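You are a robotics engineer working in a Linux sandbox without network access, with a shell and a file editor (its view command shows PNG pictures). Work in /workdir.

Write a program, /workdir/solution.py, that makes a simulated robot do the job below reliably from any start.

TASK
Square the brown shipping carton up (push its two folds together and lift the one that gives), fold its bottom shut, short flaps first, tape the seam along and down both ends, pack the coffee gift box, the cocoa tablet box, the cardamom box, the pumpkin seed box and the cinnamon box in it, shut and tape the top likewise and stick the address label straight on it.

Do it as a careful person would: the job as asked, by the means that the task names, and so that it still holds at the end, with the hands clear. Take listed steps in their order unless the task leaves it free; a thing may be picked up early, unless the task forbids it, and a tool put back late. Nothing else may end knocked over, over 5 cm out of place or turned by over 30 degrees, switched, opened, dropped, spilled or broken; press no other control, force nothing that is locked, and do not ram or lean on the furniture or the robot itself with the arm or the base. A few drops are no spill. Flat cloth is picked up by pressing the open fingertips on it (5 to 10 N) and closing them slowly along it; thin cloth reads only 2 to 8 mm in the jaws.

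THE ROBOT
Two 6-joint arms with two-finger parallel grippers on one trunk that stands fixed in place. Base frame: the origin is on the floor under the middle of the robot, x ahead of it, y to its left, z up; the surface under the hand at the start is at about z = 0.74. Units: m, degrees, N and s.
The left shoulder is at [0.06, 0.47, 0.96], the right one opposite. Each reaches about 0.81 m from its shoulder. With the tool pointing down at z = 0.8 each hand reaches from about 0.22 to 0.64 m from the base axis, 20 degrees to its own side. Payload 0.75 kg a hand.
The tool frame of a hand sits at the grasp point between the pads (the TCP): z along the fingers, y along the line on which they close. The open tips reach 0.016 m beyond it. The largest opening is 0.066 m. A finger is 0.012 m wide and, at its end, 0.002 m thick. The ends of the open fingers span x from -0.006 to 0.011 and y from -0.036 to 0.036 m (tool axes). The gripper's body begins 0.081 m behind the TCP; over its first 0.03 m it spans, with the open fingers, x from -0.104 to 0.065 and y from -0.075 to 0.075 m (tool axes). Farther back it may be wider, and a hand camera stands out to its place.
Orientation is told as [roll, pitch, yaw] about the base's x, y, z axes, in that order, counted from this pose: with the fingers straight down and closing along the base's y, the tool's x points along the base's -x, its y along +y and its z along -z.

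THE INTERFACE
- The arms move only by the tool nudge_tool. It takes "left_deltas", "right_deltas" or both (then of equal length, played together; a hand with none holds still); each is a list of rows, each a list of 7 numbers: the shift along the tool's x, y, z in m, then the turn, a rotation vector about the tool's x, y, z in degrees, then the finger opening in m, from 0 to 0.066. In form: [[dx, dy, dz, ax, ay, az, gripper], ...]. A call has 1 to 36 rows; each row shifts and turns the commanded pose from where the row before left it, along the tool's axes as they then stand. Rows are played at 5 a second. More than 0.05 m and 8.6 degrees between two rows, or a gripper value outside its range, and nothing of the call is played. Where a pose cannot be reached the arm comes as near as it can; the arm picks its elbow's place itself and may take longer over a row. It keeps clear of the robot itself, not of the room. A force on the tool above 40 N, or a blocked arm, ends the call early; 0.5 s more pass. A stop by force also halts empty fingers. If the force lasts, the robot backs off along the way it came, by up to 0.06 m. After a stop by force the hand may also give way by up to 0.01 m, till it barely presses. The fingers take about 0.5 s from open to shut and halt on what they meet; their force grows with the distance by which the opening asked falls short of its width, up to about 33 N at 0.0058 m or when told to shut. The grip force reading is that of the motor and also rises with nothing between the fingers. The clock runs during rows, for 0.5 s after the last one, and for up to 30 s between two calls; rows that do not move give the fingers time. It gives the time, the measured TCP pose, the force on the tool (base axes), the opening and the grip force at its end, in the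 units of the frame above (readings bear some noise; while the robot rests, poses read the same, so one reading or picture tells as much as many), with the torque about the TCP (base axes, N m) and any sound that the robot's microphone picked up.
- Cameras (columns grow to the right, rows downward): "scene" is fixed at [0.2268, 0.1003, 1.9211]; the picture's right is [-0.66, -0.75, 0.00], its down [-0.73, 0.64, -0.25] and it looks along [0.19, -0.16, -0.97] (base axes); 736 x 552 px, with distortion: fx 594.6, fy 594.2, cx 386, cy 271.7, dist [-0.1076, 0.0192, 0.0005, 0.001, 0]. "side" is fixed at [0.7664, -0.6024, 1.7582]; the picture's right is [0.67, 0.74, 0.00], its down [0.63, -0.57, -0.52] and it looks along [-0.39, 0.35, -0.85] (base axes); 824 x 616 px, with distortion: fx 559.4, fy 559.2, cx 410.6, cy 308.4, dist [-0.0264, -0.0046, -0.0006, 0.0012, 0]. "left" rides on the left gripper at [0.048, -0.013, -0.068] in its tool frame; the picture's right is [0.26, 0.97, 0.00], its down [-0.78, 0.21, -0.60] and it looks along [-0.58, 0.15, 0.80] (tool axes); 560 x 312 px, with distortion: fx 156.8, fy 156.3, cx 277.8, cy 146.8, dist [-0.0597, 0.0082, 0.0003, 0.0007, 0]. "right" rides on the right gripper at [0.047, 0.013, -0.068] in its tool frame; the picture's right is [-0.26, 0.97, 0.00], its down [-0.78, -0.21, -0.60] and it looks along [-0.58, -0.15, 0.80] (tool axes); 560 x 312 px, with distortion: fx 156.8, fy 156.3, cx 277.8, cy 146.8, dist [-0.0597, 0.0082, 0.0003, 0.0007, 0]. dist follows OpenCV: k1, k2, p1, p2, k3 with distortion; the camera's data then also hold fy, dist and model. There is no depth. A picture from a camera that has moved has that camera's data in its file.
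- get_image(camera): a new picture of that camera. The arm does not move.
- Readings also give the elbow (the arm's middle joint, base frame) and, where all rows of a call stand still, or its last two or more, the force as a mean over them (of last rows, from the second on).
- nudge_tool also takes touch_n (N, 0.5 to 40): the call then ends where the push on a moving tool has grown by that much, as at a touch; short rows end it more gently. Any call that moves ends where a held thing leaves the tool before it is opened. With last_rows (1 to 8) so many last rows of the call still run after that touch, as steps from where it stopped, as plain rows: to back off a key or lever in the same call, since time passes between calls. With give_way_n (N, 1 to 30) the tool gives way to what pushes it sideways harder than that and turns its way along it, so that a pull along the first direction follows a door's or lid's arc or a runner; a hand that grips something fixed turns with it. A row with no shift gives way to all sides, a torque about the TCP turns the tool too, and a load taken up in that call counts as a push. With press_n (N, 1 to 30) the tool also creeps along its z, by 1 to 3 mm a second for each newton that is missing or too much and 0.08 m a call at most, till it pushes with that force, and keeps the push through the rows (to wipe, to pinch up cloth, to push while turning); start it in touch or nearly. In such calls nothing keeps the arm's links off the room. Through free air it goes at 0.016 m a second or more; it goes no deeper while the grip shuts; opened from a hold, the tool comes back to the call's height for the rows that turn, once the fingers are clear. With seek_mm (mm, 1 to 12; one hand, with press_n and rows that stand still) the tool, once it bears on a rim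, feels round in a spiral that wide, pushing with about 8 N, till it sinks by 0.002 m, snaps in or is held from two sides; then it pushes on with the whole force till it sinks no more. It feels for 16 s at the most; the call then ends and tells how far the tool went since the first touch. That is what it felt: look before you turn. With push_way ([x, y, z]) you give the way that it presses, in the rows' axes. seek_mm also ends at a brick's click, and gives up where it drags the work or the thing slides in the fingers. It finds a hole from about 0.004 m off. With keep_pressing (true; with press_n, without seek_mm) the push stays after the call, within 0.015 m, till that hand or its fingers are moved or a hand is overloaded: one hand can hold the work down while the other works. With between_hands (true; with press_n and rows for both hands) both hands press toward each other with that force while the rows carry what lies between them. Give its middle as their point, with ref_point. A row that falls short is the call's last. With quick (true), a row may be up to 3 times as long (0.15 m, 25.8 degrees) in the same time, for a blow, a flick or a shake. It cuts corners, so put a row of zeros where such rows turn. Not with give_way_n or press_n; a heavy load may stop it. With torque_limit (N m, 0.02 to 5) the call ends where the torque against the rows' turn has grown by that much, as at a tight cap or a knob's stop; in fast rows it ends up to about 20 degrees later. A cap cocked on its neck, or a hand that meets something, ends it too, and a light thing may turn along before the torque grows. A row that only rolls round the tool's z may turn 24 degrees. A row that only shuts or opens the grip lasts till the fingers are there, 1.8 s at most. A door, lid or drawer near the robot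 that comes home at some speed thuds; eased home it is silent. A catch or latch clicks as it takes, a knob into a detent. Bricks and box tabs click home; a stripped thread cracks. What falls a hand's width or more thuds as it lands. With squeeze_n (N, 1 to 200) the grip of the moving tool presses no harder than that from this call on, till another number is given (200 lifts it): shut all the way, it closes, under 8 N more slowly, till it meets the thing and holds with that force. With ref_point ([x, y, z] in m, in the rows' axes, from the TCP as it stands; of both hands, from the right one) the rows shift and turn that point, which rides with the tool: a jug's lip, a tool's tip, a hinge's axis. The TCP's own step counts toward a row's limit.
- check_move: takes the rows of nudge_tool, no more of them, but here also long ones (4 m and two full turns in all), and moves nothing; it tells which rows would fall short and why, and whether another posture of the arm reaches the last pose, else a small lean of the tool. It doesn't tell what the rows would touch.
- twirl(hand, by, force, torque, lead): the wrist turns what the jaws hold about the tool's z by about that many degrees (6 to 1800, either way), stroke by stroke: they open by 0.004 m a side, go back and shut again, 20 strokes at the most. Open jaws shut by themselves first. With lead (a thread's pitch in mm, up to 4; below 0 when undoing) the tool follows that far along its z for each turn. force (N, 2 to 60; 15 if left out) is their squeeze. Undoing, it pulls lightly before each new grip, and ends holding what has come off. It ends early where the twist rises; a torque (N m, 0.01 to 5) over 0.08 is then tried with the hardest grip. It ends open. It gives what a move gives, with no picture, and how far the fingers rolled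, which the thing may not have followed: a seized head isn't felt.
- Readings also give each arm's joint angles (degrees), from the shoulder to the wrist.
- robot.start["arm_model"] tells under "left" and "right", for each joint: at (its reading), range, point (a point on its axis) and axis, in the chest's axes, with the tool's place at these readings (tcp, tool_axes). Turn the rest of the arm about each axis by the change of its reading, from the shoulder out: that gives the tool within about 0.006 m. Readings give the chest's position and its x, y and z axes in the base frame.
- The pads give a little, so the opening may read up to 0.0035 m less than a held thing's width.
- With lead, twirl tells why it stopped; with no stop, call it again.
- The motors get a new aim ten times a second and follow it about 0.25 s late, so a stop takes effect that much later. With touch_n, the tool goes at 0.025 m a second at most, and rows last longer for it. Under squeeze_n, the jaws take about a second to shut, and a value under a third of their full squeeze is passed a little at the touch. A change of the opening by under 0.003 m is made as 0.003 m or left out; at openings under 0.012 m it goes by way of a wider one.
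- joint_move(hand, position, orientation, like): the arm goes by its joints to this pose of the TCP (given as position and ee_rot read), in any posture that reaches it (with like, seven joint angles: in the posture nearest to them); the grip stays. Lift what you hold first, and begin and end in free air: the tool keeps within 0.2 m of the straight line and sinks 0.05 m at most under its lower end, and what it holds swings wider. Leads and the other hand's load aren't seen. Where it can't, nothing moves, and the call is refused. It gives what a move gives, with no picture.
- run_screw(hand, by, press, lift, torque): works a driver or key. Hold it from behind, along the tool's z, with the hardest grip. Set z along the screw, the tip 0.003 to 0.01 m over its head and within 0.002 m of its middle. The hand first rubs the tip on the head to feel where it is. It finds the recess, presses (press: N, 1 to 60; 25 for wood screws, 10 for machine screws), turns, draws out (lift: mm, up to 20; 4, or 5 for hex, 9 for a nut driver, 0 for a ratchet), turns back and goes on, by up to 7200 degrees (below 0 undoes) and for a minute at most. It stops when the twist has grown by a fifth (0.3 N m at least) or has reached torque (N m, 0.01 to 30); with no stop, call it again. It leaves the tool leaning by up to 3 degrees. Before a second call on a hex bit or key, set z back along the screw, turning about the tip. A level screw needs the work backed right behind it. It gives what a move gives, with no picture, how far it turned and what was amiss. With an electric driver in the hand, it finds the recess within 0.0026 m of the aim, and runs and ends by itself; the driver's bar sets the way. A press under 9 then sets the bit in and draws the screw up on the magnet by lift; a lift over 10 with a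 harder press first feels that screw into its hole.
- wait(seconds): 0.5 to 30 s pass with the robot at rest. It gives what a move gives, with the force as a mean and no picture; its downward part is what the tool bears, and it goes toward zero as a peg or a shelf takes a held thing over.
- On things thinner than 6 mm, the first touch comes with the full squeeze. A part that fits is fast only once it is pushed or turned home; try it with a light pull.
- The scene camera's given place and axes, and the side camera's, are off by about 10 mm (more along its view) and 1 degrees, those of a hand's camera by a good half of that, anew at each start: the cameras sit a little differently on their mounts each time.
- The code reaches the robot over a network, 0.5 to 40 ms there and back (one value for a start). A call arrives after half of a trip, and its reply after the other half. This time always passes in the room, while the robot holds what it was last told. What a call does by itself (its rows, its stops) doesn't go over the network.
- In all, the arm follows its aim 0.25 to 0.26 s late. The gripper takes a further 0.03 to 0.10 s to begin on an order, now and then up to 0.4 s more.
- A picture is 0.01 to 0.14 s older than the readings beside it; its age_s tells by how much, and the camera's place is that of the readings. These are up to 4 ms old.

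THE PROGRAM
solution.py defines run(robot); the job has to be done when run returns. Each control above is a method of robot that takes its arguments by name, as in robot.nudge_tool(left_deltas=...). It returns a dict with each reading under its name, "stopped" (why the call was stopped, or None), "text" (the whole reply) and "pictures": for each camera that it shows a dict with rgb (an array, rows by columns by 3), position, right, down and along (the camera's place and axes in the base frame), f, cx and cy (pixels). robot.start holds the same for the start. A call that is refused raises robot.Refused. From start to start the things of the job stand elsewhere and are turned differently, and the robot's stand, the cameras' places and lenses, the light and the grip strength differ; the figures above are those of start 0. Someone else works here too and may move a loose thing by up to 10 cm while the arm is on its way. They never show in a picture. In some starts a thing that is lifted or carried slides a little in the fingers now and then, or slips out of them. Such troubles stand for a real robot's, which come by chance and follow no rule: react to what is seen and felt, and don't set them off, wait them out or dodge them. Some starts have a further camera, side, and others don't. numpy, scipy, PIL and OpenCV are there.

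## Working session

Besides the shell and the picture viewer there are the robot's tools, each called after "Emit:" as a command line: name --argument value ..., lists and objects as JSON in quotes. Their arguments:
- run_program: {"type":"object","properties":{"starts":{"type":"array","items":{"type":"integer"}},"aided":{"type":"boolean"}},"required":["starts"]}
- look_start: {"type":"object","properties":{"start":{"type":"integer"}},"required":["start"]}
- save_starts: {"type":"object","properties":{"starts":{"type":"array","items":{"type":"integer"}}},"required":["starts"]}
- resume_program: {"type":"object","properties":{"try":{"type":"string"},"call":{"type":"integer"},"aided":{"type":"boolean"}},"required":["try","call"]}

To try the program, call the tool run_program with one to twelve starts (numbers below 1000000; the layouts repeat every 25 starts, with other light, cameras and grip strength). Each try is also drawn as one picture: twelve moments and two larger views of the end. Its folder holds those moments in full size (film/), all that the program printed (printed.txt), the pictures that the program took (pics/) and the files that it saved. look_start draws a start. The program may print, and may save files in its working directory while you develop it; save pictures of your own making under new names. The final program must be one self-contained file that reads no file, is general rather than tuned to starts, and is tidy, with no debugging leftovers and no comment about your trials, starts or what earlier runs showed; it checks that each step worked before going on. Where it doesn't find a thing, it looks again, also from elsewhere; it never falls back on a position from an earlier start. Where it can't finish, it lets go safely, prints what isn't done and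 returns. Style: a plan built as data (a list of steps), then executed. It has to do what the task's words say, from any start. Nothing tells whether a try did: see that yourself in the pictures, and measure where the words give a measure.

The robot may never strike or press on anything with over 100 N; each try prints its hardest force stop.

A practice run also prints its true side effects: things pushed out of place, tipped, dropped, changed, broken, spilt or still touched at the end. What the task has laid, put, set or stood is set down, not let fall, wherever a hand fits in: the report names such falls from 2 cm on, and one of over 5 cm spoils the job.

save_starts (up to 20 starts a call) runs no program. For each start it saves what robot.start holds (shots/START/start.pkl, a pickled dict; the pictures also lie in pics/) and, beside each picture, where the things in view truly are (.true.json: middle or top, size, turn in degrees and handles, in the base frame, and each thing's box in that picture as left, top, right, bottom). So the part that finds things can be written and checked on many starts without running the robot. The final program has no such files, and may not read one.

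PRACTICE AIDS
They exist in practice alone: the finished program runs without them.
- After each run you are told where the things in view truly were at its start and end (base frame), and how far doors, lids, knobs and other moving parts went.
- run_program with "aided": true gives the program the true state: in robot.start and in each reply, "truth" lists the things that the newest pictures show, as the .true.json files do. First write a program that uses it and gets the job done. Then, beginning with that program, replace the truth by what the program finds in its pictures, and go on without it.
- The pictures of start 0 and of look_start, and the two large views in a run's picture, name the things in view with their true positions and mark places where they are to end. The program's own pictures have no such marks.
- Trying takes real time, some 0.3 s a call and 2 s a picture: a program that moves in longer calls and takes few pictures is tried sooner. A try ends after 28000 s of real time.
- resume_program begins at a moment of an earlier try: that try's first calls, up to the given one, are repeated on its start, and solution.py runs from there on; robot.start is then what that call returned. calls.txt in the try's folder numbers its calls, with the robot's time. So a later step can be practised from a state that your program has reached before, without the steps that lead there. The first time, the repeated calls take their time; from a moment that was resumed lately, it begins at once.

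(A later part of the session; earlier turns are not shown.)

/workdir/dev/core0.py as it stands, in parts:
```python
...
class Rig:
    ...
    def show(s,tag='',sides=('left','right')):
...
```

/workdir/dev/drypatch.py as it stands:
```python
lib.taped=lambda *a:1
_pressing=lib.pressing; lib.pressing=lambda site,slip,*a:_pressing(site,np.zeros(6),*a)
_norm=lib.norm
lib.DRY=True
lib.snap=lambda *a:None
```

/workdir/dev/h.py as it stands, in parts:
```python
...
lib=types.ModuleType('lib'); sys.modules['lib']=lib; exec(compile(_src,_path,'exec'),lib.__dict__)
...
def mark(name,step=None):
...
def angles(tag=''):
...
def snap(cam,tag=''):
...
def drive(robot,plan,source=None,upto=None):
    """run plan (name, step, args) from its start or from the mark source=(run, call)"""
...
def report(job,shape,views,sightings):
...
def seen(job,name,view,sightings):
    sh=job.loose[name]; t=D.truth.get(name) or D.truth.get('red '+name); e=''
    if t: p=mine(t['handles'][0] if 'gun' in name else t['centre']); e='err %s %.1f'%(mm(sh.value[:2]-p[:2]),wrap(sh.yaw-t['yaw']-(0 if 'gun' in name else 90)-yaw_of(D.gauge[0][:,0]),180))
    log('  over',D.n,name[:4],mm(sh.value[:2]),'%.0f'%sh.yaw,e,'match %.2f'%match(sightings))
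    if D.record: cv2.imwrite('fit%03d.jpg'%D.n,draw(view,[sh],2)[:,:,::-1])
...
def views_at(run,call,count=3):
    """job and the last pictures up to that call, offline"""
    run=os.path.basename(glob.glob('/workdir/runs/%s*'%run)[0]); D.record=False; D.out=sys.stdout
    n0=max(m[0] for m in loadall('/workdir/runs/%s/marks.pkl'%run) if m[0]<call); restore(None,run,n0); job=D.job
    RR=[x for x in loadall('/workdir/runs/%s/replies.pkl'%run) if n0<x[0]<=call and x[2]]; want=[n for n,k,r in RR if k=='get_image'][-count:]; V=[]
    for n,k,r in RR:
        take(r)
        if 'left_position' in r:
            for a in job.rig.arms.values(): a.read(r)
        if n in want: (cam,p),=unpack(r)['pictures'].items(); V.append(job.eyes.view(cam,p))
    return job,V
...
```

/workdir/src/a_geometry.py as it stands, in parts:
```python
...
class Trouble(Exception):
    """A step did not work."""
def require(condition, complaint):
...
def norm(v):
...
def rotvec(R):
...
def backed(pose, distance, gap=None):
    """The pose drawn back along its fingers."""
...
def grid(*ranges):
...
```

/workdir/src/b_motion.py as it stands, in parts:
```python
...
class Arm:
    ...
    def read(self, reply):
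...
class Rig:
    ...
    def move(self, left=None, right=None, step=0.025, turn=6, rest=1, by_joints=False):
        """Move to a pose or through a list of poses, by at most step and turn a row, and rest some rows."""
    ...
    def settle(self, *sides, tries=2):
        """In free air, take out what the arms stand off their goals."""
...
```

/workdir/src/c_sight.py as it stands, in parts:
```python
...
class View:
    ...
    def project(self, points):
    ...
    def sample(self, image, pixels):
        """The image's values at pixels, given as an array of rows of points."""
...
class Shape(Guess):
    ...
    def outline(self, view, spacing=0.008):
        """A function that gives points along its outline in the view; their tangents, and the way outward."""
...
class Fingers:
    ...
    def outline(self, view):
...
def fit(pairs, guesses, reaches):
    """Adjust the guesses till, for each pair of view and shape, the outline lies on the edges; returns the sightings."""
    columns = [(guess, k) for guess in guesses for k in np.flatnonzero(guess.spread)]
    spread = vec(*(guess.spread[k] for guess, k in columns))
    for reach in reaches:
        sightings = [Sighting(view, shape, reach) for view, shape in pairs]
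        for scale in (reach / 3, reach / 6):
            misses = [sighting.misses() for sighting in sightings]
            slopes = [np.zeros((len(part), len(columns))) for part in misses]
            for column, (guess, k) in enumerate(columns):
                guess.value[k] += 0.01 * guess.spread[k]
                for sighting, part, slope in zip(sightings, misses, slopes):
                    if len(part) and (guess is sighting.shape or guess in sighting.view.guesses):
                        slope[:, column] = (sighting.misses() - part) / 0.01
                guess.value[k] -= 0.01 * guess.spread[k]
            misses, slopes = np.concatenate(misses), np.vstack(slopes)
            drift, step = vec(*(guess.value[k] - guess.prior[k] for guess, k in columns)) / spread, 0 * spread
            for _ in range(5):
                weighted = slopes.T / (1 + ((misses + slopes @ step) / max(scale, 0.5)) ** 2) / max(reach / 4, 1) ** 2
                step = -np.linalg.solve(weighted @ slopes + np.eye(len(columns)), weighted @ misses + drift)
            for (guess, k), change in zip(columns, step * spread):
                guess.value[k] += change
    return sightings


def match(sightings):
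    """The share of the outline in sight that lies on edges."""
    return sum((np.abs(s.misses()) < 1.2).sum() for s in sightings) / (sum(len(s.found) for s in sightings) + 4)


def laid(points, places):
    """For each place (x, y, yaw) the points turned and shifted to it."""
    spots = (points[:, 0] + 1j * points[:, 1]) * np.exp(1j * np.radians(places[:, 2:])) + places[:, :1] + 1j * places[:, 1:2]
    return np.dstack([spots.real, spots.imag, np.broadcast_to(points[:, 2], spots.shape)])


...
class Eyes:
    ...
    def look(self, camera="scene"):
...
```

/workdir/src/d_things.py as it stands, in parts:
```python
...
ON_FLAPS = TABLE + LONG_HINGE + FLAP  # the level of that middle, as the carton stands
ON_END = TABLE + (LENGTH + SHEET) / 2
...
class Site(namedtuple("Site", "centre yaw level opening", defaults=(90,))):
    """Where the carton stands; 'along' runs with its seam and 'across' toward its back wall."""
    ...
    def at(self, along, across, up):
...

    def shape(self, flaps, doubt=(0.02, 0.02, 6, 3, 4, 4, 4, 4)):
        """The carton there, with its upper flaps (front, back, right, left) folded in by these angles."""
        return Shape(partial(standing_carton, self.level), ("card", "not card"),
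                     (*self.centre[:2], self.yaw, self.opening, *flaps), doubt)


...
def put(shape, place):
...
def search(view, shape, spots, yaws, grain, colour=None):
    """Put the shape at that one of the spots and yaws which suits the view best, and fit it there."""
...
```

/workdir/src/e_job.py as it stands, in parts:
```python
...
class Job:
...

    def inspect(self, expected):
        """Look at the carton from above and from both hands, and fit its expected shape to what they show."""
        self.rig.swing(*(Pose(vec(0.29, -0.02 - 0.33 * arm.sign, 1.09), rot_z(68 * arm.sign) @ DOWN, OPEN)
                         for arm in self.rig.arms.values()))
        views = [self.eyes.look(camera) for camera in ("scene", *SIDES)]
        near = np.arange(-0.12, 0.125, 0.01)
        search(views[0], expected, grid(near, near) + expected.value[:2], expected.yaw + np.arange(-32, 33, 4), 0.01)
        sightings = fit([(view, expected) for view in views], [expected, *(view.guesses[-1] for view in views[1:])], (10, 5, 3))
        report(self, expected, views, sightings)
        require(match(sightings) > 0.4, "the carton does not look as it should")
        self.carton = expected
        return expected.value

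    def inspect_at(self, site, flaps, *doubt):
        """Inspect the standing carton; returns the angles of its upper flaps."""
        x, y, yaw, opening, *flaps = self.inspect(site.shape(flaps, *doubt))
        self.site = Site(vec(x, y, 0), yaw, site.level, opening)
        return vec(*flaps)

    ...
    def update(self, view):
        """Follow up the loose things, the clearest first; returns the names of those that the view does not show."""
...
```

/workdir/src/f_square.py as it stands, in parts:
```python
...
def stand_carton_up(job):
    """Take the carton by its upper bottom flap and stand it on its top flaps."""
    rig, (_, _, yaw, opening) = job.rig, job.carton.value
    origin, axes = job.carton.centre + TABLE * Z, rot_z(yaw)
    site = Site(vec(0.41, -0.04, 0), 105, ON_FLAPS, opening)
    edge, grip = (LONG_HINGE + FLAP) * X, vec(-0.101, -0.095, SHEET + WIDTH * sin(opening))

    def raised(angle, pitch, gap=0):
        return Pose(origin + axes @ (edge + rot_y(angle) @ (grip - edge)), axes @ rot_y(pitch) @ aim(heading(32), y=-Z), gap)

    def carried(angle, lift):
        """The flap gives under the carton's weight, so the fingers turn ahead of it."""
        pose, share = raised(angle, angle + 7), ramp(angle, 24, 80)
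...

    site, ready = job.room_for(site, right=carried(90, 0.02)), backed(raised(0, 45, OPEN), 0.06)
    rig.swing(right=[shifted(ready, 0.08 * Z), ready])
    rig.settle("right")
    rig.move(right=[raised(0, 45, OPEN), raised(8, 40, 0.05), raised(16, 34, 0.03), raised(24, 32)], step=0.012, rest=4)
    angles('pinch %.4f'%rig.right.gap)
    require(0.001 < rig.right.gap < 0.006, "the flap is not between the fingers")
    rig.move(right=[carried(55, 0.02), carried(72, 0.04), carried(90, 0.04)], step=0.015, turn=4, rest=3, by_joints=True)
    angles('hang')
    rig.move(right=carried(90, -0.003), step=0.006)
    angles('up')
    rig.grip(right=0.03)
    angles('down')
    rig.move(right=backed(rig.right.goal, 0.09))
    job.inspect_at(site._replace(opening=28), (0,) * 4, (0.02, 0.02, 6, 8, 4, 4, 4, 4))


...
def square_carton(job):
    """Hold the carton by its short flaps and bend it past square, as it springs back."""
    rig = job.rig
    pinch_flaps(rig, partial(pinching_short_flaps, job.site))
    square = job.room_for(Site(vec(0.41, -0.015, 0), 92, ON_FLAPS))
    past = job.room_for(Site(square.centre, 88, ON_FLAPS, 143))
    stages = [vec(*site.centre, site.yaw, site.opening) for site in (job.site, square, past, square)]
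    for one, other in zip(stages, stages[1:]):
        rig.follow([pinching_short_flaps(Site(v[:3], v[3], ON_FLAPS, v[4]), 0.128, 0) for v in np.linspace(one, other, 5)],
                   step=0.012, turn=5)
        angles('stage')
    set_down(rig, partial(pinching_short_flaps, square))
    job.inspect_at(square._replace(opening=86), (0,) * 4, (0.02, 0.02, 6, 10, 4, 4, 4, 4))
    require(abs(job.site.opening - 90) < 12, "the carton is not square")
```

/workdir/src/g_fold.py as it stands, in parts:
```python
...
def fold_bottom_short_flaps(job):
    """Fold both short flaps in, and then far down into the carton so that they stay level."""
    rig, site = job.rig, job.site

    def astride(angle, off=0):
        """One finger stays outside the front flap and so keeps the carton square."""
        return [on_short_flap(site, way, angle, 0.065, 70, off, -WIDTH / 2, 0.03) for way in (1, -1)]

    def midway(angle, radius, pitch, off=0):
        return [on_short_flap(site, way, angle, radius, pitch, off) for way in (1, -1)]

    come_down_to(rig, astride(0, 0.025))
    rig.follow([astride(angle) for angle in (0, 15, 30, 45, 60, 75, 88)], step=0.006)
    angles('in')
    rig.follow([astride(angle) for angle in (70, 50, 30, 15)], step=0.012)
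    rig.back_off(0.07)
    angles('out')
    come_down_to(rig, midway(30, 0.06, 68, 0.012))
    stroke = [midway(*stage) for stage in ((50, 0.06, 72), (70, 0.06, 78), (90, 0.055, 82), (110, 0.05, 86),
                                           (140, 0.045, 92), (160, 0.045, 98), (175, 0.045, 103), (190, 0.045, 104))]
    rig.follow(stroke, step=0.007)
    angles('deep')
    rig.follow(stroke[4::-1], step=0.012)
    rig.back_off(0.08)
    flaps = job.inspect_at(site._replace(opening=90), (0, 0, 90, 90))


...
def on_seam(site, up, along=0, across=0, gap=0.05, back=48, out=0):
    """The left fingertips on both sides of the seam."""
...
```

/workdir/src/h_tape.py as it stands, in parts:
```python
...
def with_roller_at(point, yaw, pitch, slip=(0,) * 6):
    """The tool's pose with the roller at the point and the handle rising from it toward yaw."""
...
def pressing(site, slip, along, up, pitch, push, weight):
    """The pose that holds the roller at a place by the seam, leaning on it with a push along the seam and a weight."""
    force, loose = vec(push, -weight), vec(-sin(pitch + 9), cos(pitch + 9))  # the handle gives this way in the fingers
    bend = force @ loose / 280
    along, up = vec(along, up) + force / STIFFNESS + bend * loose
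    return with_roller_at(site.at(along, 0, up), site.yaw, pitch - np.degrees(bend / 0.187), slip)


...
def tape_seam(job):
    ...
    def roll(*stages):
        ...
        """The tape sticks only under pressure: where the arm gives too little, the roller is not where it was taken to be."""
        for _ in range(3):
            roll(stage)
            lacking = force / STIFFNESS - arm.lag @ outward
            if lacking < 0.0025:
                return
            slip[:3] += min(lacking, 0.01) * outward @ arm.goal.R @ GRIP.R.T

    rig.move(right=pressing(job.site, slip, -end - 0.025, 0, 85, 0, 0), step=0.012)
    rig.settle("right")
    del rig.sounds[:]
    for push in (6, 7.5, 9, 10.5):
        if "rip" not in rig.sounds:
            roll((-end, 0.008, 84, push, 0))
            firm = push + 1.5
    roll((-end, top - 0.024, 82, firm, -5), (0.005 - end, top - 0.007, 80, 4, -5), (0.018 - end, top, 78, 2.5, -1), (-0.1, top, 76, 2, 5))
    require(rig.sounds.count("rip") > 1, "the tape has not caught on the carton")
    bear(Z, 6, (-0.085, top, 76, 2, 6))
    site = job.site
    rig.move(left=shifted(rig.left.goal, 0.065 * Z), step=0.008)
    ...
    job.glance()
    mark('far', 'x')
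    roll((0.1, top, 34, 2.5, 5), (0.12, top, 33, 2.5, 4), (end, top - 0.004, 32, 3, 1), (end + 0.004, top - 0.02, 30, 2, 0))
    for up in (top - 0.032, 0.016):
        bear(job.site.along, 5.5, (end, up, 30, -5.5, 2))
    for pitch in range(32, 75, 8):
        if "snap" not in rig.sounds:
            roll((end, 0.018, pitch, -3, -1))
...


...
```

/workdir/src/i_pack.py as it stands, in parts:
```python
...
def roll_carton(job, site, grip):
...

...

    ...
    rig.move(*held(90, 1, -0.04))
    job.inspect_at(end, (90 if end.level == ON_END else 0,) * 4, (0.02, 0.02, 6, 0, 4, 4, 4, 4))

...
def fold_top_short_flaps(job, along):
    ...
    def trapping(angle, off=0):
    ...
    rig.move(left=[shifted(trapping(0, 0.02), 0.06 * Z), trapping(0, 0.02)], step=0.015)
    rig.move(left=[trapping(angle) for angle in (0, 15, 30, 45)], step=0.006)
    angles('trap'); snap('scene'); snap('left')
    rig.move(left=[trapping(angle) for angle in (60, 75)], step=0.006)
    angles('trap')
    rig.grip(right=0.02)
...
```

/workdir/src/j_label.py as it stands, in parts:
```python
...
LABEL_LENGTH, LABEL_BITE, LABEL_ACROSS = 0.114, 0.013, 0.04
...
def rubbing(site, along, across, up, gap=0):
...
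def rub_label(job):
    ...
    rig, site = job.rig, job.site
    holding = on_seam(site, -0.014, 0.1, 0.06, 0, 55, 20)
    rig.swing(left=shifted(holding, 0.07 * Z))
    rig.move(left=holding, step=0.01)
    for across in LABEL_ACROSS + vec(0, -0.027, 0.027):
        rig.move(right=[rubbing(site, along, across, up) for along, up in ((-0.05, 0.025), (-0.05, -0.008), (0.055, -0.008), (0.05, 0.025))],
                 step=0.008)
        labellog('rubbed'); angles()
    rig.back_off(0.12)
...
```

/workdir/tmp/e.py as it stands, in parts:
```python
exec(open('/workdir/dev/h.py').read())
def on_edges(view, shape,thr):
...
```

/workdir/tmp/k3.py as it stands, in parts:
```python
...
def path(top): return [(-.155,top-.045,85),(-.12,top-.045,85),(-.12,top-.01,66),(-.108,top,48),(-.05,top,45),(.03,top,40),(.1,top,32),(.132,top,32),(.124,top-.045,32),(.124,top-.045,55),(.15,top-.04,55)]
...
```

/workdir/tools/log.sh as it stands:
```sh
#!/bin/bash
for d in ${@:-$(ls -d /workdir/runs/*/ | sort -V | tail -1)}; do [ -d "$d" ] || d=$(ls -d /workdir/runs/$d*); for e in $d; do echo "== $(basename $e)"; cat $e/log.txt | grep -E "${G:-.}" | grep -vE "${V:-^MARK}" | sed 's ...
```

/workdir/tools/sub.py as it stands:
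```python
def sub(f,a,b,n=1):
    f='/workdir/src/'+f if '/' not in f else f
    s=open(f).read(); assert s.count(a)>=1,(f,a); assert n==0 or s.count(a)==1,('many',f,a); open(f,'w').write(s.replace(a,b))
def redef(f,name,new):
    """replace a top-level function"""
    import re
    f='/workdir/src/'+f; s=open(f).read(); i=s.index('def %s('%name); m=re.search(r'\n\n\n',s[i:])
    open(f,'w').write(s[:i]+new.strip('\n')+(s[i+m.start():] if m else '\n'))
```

```bash
cd /workdir && python - <<'E'
exec(open('tools/sub.py').read())
sub('c_sight.py','''def laid(points, places):''','''def on_edges(view, shape):
    """The share of the shape's outline that lies on sharp edges, whatever their colours."""
    edges = np.linalg.norm(cv2.morphologyEx(view.colours, cv2.MORPH_GRADIENT, np.ones((3, 3))), axis=2)
    points = shape.outline(view, 0.004)[0]()
    return (view.sample(edges, view.project(points)[:, None]) > 0.15).sum() / (len(points) + 4)


def laid(points, places):''')
sub('e_job.py','''        for _ in range(5):
            aimed, before = grasp(shape), shape.value.copy()
            move([backed(aimed, 0.12), backed(aimed, height)])
            self.rig.settle(arm.side)
            view = self.eyes.look(arm.side)
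            sightings = fit([(view, shape)], [shape], (14, 7, 3))
            seen(self, name, view, sightings)
            if match(sightings) < 0.4:
                put(shape, before)
                move([backed(aimed, 0.12), PARKED])
                self.update(self.eyes.look())
            elif norm(grasp(shape).p - aimed.p) < 0.015 and norm(rotvec(grasp(shape).R.T @ aimed.R)) < 15:
                put(shape, shape.value)
                return grasp(shape)
        raise''','''        for leeway in (0.007, 0.009, 0.012, 0.015):
            aimed, before = grasp(shape), shape.value.copy()
            move([backed(aimed, 0.12), backed(aimed, height)])
            self.rig.settle(arm.side)
            view = self.eyes.look(arm.side)
            sightings = fit([(view, shape)], [shape], (14, 7, 3))
            seen(self, name, view, sightings)
            change = (shape.value - before) * (1, 1, 0.001)
            if on_edges(view, shape) > 0.6 and norm(change) < leeway and norm(rotvec(grasp(shape).R.T @ aimed.R)) < 15:
                put(shape, shape.value)
                return grasp(shape)
            put(shape, before)
            move([backed(aimed, 0.12), PARKED])
            self.update(self.eyes.look())
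        raise''')
sub('dev/h.py',"e,'match %.2f'%match(sightings))","e,'match %.2f %.2f'%(match(sightings),on_edges(view,sh)))")
# inspect with several candidates
sub('e_job.py','''    def inspect(self, expected):
        """Look at the carton from above and from both hands, and fit its expected shape to what they show."""''','''    def inspect(self, *shapes):
        """Look at the carton from above and from both hands; fit the shapes it may have, and keep the one that suits best."""''')
sub('e_job.py','''        near = np.arange(-0.12, 0.125, 0.01)
        search(views[0], expected, grid(near, near) + expected.value[:2], expected.yaw + np.arange(-32, 33, 4), 0.01)
        sightings = fit([(view, expected) for view in views], [expected, *(view.guesses[-1] for view in views[1:])], (10, 5, 3))
        report(self, expected, views, sightings)
        require(match(sightings) > 0.4, "the carton does not look as it should")
        self.carton = expected
        return expected.value
''','''        near = np.arange(-0.12, 0.125, 0.01)

        def suits(shape):
            search(views[0], shape, grid(near, near) + shape.value[:2], shape.yaw + np.arange(-32, 33, 4), 0.01)
            sightings = fit([(view, shape) for view in views], [shape, *(view.guesses[-1] for view in views[1:])], (10, 5, 3))
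            report(self, shape, views, sightings)
            return match(sightings)

        merits = [suits(shape) for shape in shapes]
        require(max(merits) > 0.4, "the carton does not look as it should")
        self.carton = shapes[np.argmax(merits)]
        return self.carton.value
''')
sub('e_job.py','''    def inspect_at(self, site, flaps, *doubt):
        """Inspect the standing carton; returns the angles of its upper flaps."""
        x, y, yaw, opening, *flaps = self.inspect(site.shape(flaps, *doubt))
''','''    def inspect_at(self, site, flaps, openings=(90,)):
        """Inspect the standing carton, whose walls may be about that far open; returns the angles of its upper flaps."""
        doubt = (0.02, 0.02, 6, 3 if len(openings) == 1 else 8, 4, 4, 4, 4)
        x, y, yaw, opening, *flaps = self.inspect(*(site._replace(opening=angle).shape(flaps, doubt) for angle in openings))
''')
sub('f_square.py','''    rig.move(right=carried(90, -0.003), step=0.006)
    angles('up')
''','''    for lift in np.arange(0.025, -0.011, -0.007):
        rig.move(right=carried(90, lift), step=0.007, rest=0)
        if rig.right.lag[2] > hanging + 0.006:
            break
    angles('up %.3f'%lift)
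''')
sub('f_square.py','''    angles('hang')
''','''    angles('hang')
    hanging = rig.right.lag[2]
''')
sub('f_square.py','''    job.inspect_at(site._replace(opening=28), (0,) * 4, (0.02, 0.02, 6, 8, 4, 4, 4, 4))''','''    job.inspect_at(site, (0,) * 4, (30, 45))''')
sub('f_square.py','''site = Site(vec(0.41, -0.04, 0), 105, ON_FLAPS, opening)''','''site = Site(vec(0.41, -0.04, 0), 105, ON_FLAPS, 45)''')
sub('f_square.py','''rig.move(right=backed(rig.right.goal, 0.09))''','''rig.move(right=backed(rig.right.goal, 0.09))''')
sub('f_square.py','''    job.inspect_at(square._replace(opening=86), (0,) * 4, (0.02, 0.02, 6, 10, 4, 4, 4, 4))''','''    job.inspect_at(square, (0,) * 4, (87, 70))''')
sub('g_fold.py','''job.inspect_at(site._replace(opening=90), (0, 0, 90, 90))''','''job.inspect_at(site, (0, 0, 90, 90))''')
sub('i_pack.py','''(90 if end.level == ON_END else 0,) * 4, (0.02, 0.02, 6, 0, 4, 4, 4, 4))''','''(90 if end.level == ON_END else 0,) * 4)''')
sub('d_things.py','''doubt=(0.02, 0.02, 6, 3, 4, 4, 4, 4)):''','''doubt=(0.02, 0.02, 6, 3, 4, 4, 4, 4)):''')
# tape
sub('h_tape.py','''    return with_roller_at(site.at(along, 0, up), site.yaw''','''    aside = 0.0005 * max(push, 0) - 0.0008 * max(weight, 0) - 0.002  # the arm gives sideways as well
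    return with_roller_at(site.at(along, aside, up), site.yaw''')
sub('h_tape.py','''    rig.move(right=pressing(job.site, slip, -end - 0.025, 0, 85, 0, 0), step=0.012)
    rig.settle("right")
    del rig.sounds[:]
    for push in (6, 7.5, 9, 10.5):
        if "rip" not in rig.sounds:
            roll((-end, 0.008, 84, push, 0))
            firm = push + 1.5
    roll((-end, top - 0.024, 82, firm, -5), (0.005 - end, top - 0.007, 80, 4, -5), (0.018 - end, top, 78, 2.5, -1), (-0.1, top, 76, 2, 5))
    require(rig.sounds.count("rip") > 1, "the tape has not caught on the carton")
''','''    for push in (10, 13, 15):
        rig.move(right=pressing(job.site, slip, -end - 0.02, -0.01, 85, 0, 0), step=0.012)
        rig.settle("right")
        del rig.sounds[:]
        roll((-end, 0.008, 84, push, -5), (-end, top - 0.024, 82, push, -5))
        if rig.sounds[-1:] == ["rip"]:
            break
        roll((-end - 0.02, top - 0.024, 85, 0, 0))
    else:
        raise Trouble("the tape has not caught on the carton")
    del rig.sounds[:]
    roll((0.005 - end, top - 0.007, 80, 4, -5), (0.018 - end, top, 78, 2.5, -1), (-0.1, top, 76, 2, 5))
''')
sub('h_tape.py','''    for pitch in range(32, 75, 8):''','''    require("snap" not in rig.sounds, "the tape has torn")
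    for pitch in range(32, 75, 8):''')
sub('h_tape.py','''    mark('far', 'x')
''','')
# rub
sub('j_label.py','''on_seam(site, -0.014, 0.1, 0.06, 0, 55, 20)''','''on_seam(site, -0.022, 0.1, 0.06, 0, 55, 20)''')
sub('j_label.py','''    for across in LABEL_ACROSS + vec(0, -0.027, 0.027):
        rig.move(right=[rubbing(site, along, across, up) for along, up in ((-0.05, 0.025), (-0.05, -0.008), (0.055, -0.008), (0.05, 0.025))],
                 step=0.008)''','''    for across in LABEL_ACROSS + vec(0, -0.027, 0.027):
        rig.move(right=rubbing(site, -0.05, across, 0.025), step=0.012)
        rig.settle("right")
        rig.move(right=[rubbing(site, along, across, up) for along, up in ((-0.05, -0.005), (0.058, -0.005), (0.05, 0.025))], step=0.008)''')
sub('i_pack.py',"""    angles('trap'); snap('scene'); snap('left')
    rig.move(left=[trapping(angle) for angle in (60, 75)], step=0.006)
""","")
sub('i_pack.py',"for angle in (0, 15, 30, 45)], step=0.006)","for angle in (0, 15, 30, 45, 60, 75)], step=0.006)")
sub('i_pack.py',"; snap('scene')","")
E
cat >> dev/drypatch.py <<'E'
lib.on_edges=lambda *a:1
_rc=Rig.call
def _c(s,name,**k):
    r=_rc(s,name,**k); s.sounds+=['rip']; return r
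Rig.call=_c
E
python tools/dry2.py all 4 11 24 | head -40; cat > solution.py <<'E'
exec(open('/workdir/dev/h.py').read())
def run(robot):
    drive(robot,PLAN)
E
```

```text
open     l obst       0 start  4 1105 finger-coffe0 | rig.follow([opened(angle, outward, 0.02) for angle in (76, 65, 50, 35)
open     r obst      -4 start 24 1088 finger-tape 1 | rig.follow([at_folds(0, 0.018, 0, 0.022, 5), at_folds(0.017, 0.015, 0.
square   r1157 ease   -13 start 11 1157 | rig.swing(*(backed(pose, 0.07) for pose in pinching(0.113, 0.04)))
turn     r1157 ease   -11 start 11 1157 | rig.swing(*(backed(pose, 0.07) for pose in pinching(0.113, 0.04)))
gun1     r limit      2 start  4 1335 q6 | rig.move(right=rising, step=0.012, turn=4)
gun1     r obst      -7 start 24 1335 gun-cinna0 | rig.move(right=rising, step=0.012, turn=4)
tape1    l speed    -16 start 24 1413 | rig.move(left=[on_seam(site, 0.04, 0.03, 0.066, 0, 32, 20), beside_sea
gunback1 r speed    -51 start  4 1436 | rig.move(right=[with_roller_at(vec(0.48, -0.4, 1), 165, 75), shifted(r
gunback1 r limit      2 start  4 1439 q6 | rig.move(right=rising[::-1] + [shifted(job.gun_pose, 0.002 * Z, 0)], s
gunback1 r obst      -7 start 24 1439 gun-cinna0 | rig.move(right=rising[::-1] + [shifted(job.gun_pose, 0.002 * Z, 0)], s
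cardamom l1545 ease   -17 start 24 1545 | rig.swing_one(arm, [high, way_in[0]])
cardamom l1555 ease   -17 start 24 1555 | move([pose._replace(gap=grasp.gap) for pose in way_in[::-1]], step=0.0
shorts2  r1581 ease   -26 start 11 1581 | come_down_to(rig, folded(0, 0.02))
shorts2  r1582 ease   -19 start 11 1582 | rig.follow([folded(angle) for angle in (0, 15, 30, 45, 60, 75, 90, 105
shorts2  hands        4 start 11 1584 | rig.move(folded(124)[0], [wedge(0, 0, -0.025, 10), wedge(0.003, -0.008
gun2     r limit      2 start  4 1335 q6 | rig.move(right=rising, step=0.012, turn=4)
gunback2 r speed    -51 start  4 1436 | rig.move(right=[with_roller_at(vec(0.48, -0.4, 1), 165, 75), shifted(r
gunback2 r limit      2 start  4 1439 q6 | rig.move(right=rising[::-1] + [shifted(job.gun_pose, 0.002 * Z, 0)], s
```

```bash
cd /workdir && cat > tools/brief.py <<'E'
"""python tools/brief.py run [context lines]"""
import sys,glob,re,os
ctx=int(sys.argv[2]) if len(sys.argv)>2 else 6
for d in sorted(sum((glob.glob('/workdir/runs/%s*'%r) for r in sys.argv[1].split(',')),[]),key=lambda d:(d.split('_')[0],int(d.split('start')[-1]))):
    if not os.path.exists(d+'/log.txt'): print(d,'no log'); continue
    L=[re.sub(r' +',' ',l.rstrip().replace('np.float64','').replace(' tilt=0','')).replace('[ ','[') for l in open(d+'/log.txt')]
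    print('==',os.path.basename(d)); step=''; ev=[]; shown=-1
    for i,l in enumerate(L):
        if l.startswith('MARK'): step=l.split()[2]; at=l.split()[1]
        elif l.startswith(('TROUBLE','CRASH')):
            if ev: print('  ','; '.join(ev)); ev=[]
            print('  @',step,at)
            for x in L[max(i-ctx,shown+1):i+(12 if l[0]=='C' else 2)]:
                if not x.startswith('MARK'): print('    ',x[:165])
            shown=i+1
        elif l.startswith(('STOP','REFUSED','REACH')) or l.startswith('SND') and not(l.endswith('snap') and 'tape' in step): ev.append('%s:%s'%(step,re.sub(r'stopped in |the force on the tool passed its limit at|\(the read.*','',l)[:70]))
        elif l.startswith('taped'): ev.append(l[:40])
        elif l.startswith('label'): ev.append(re.sub(r'(\.\d\d)\d+',r'\1',l))
    print('  ','; '.join(ev),'| last',step)
E
```

```text
(no output)
```

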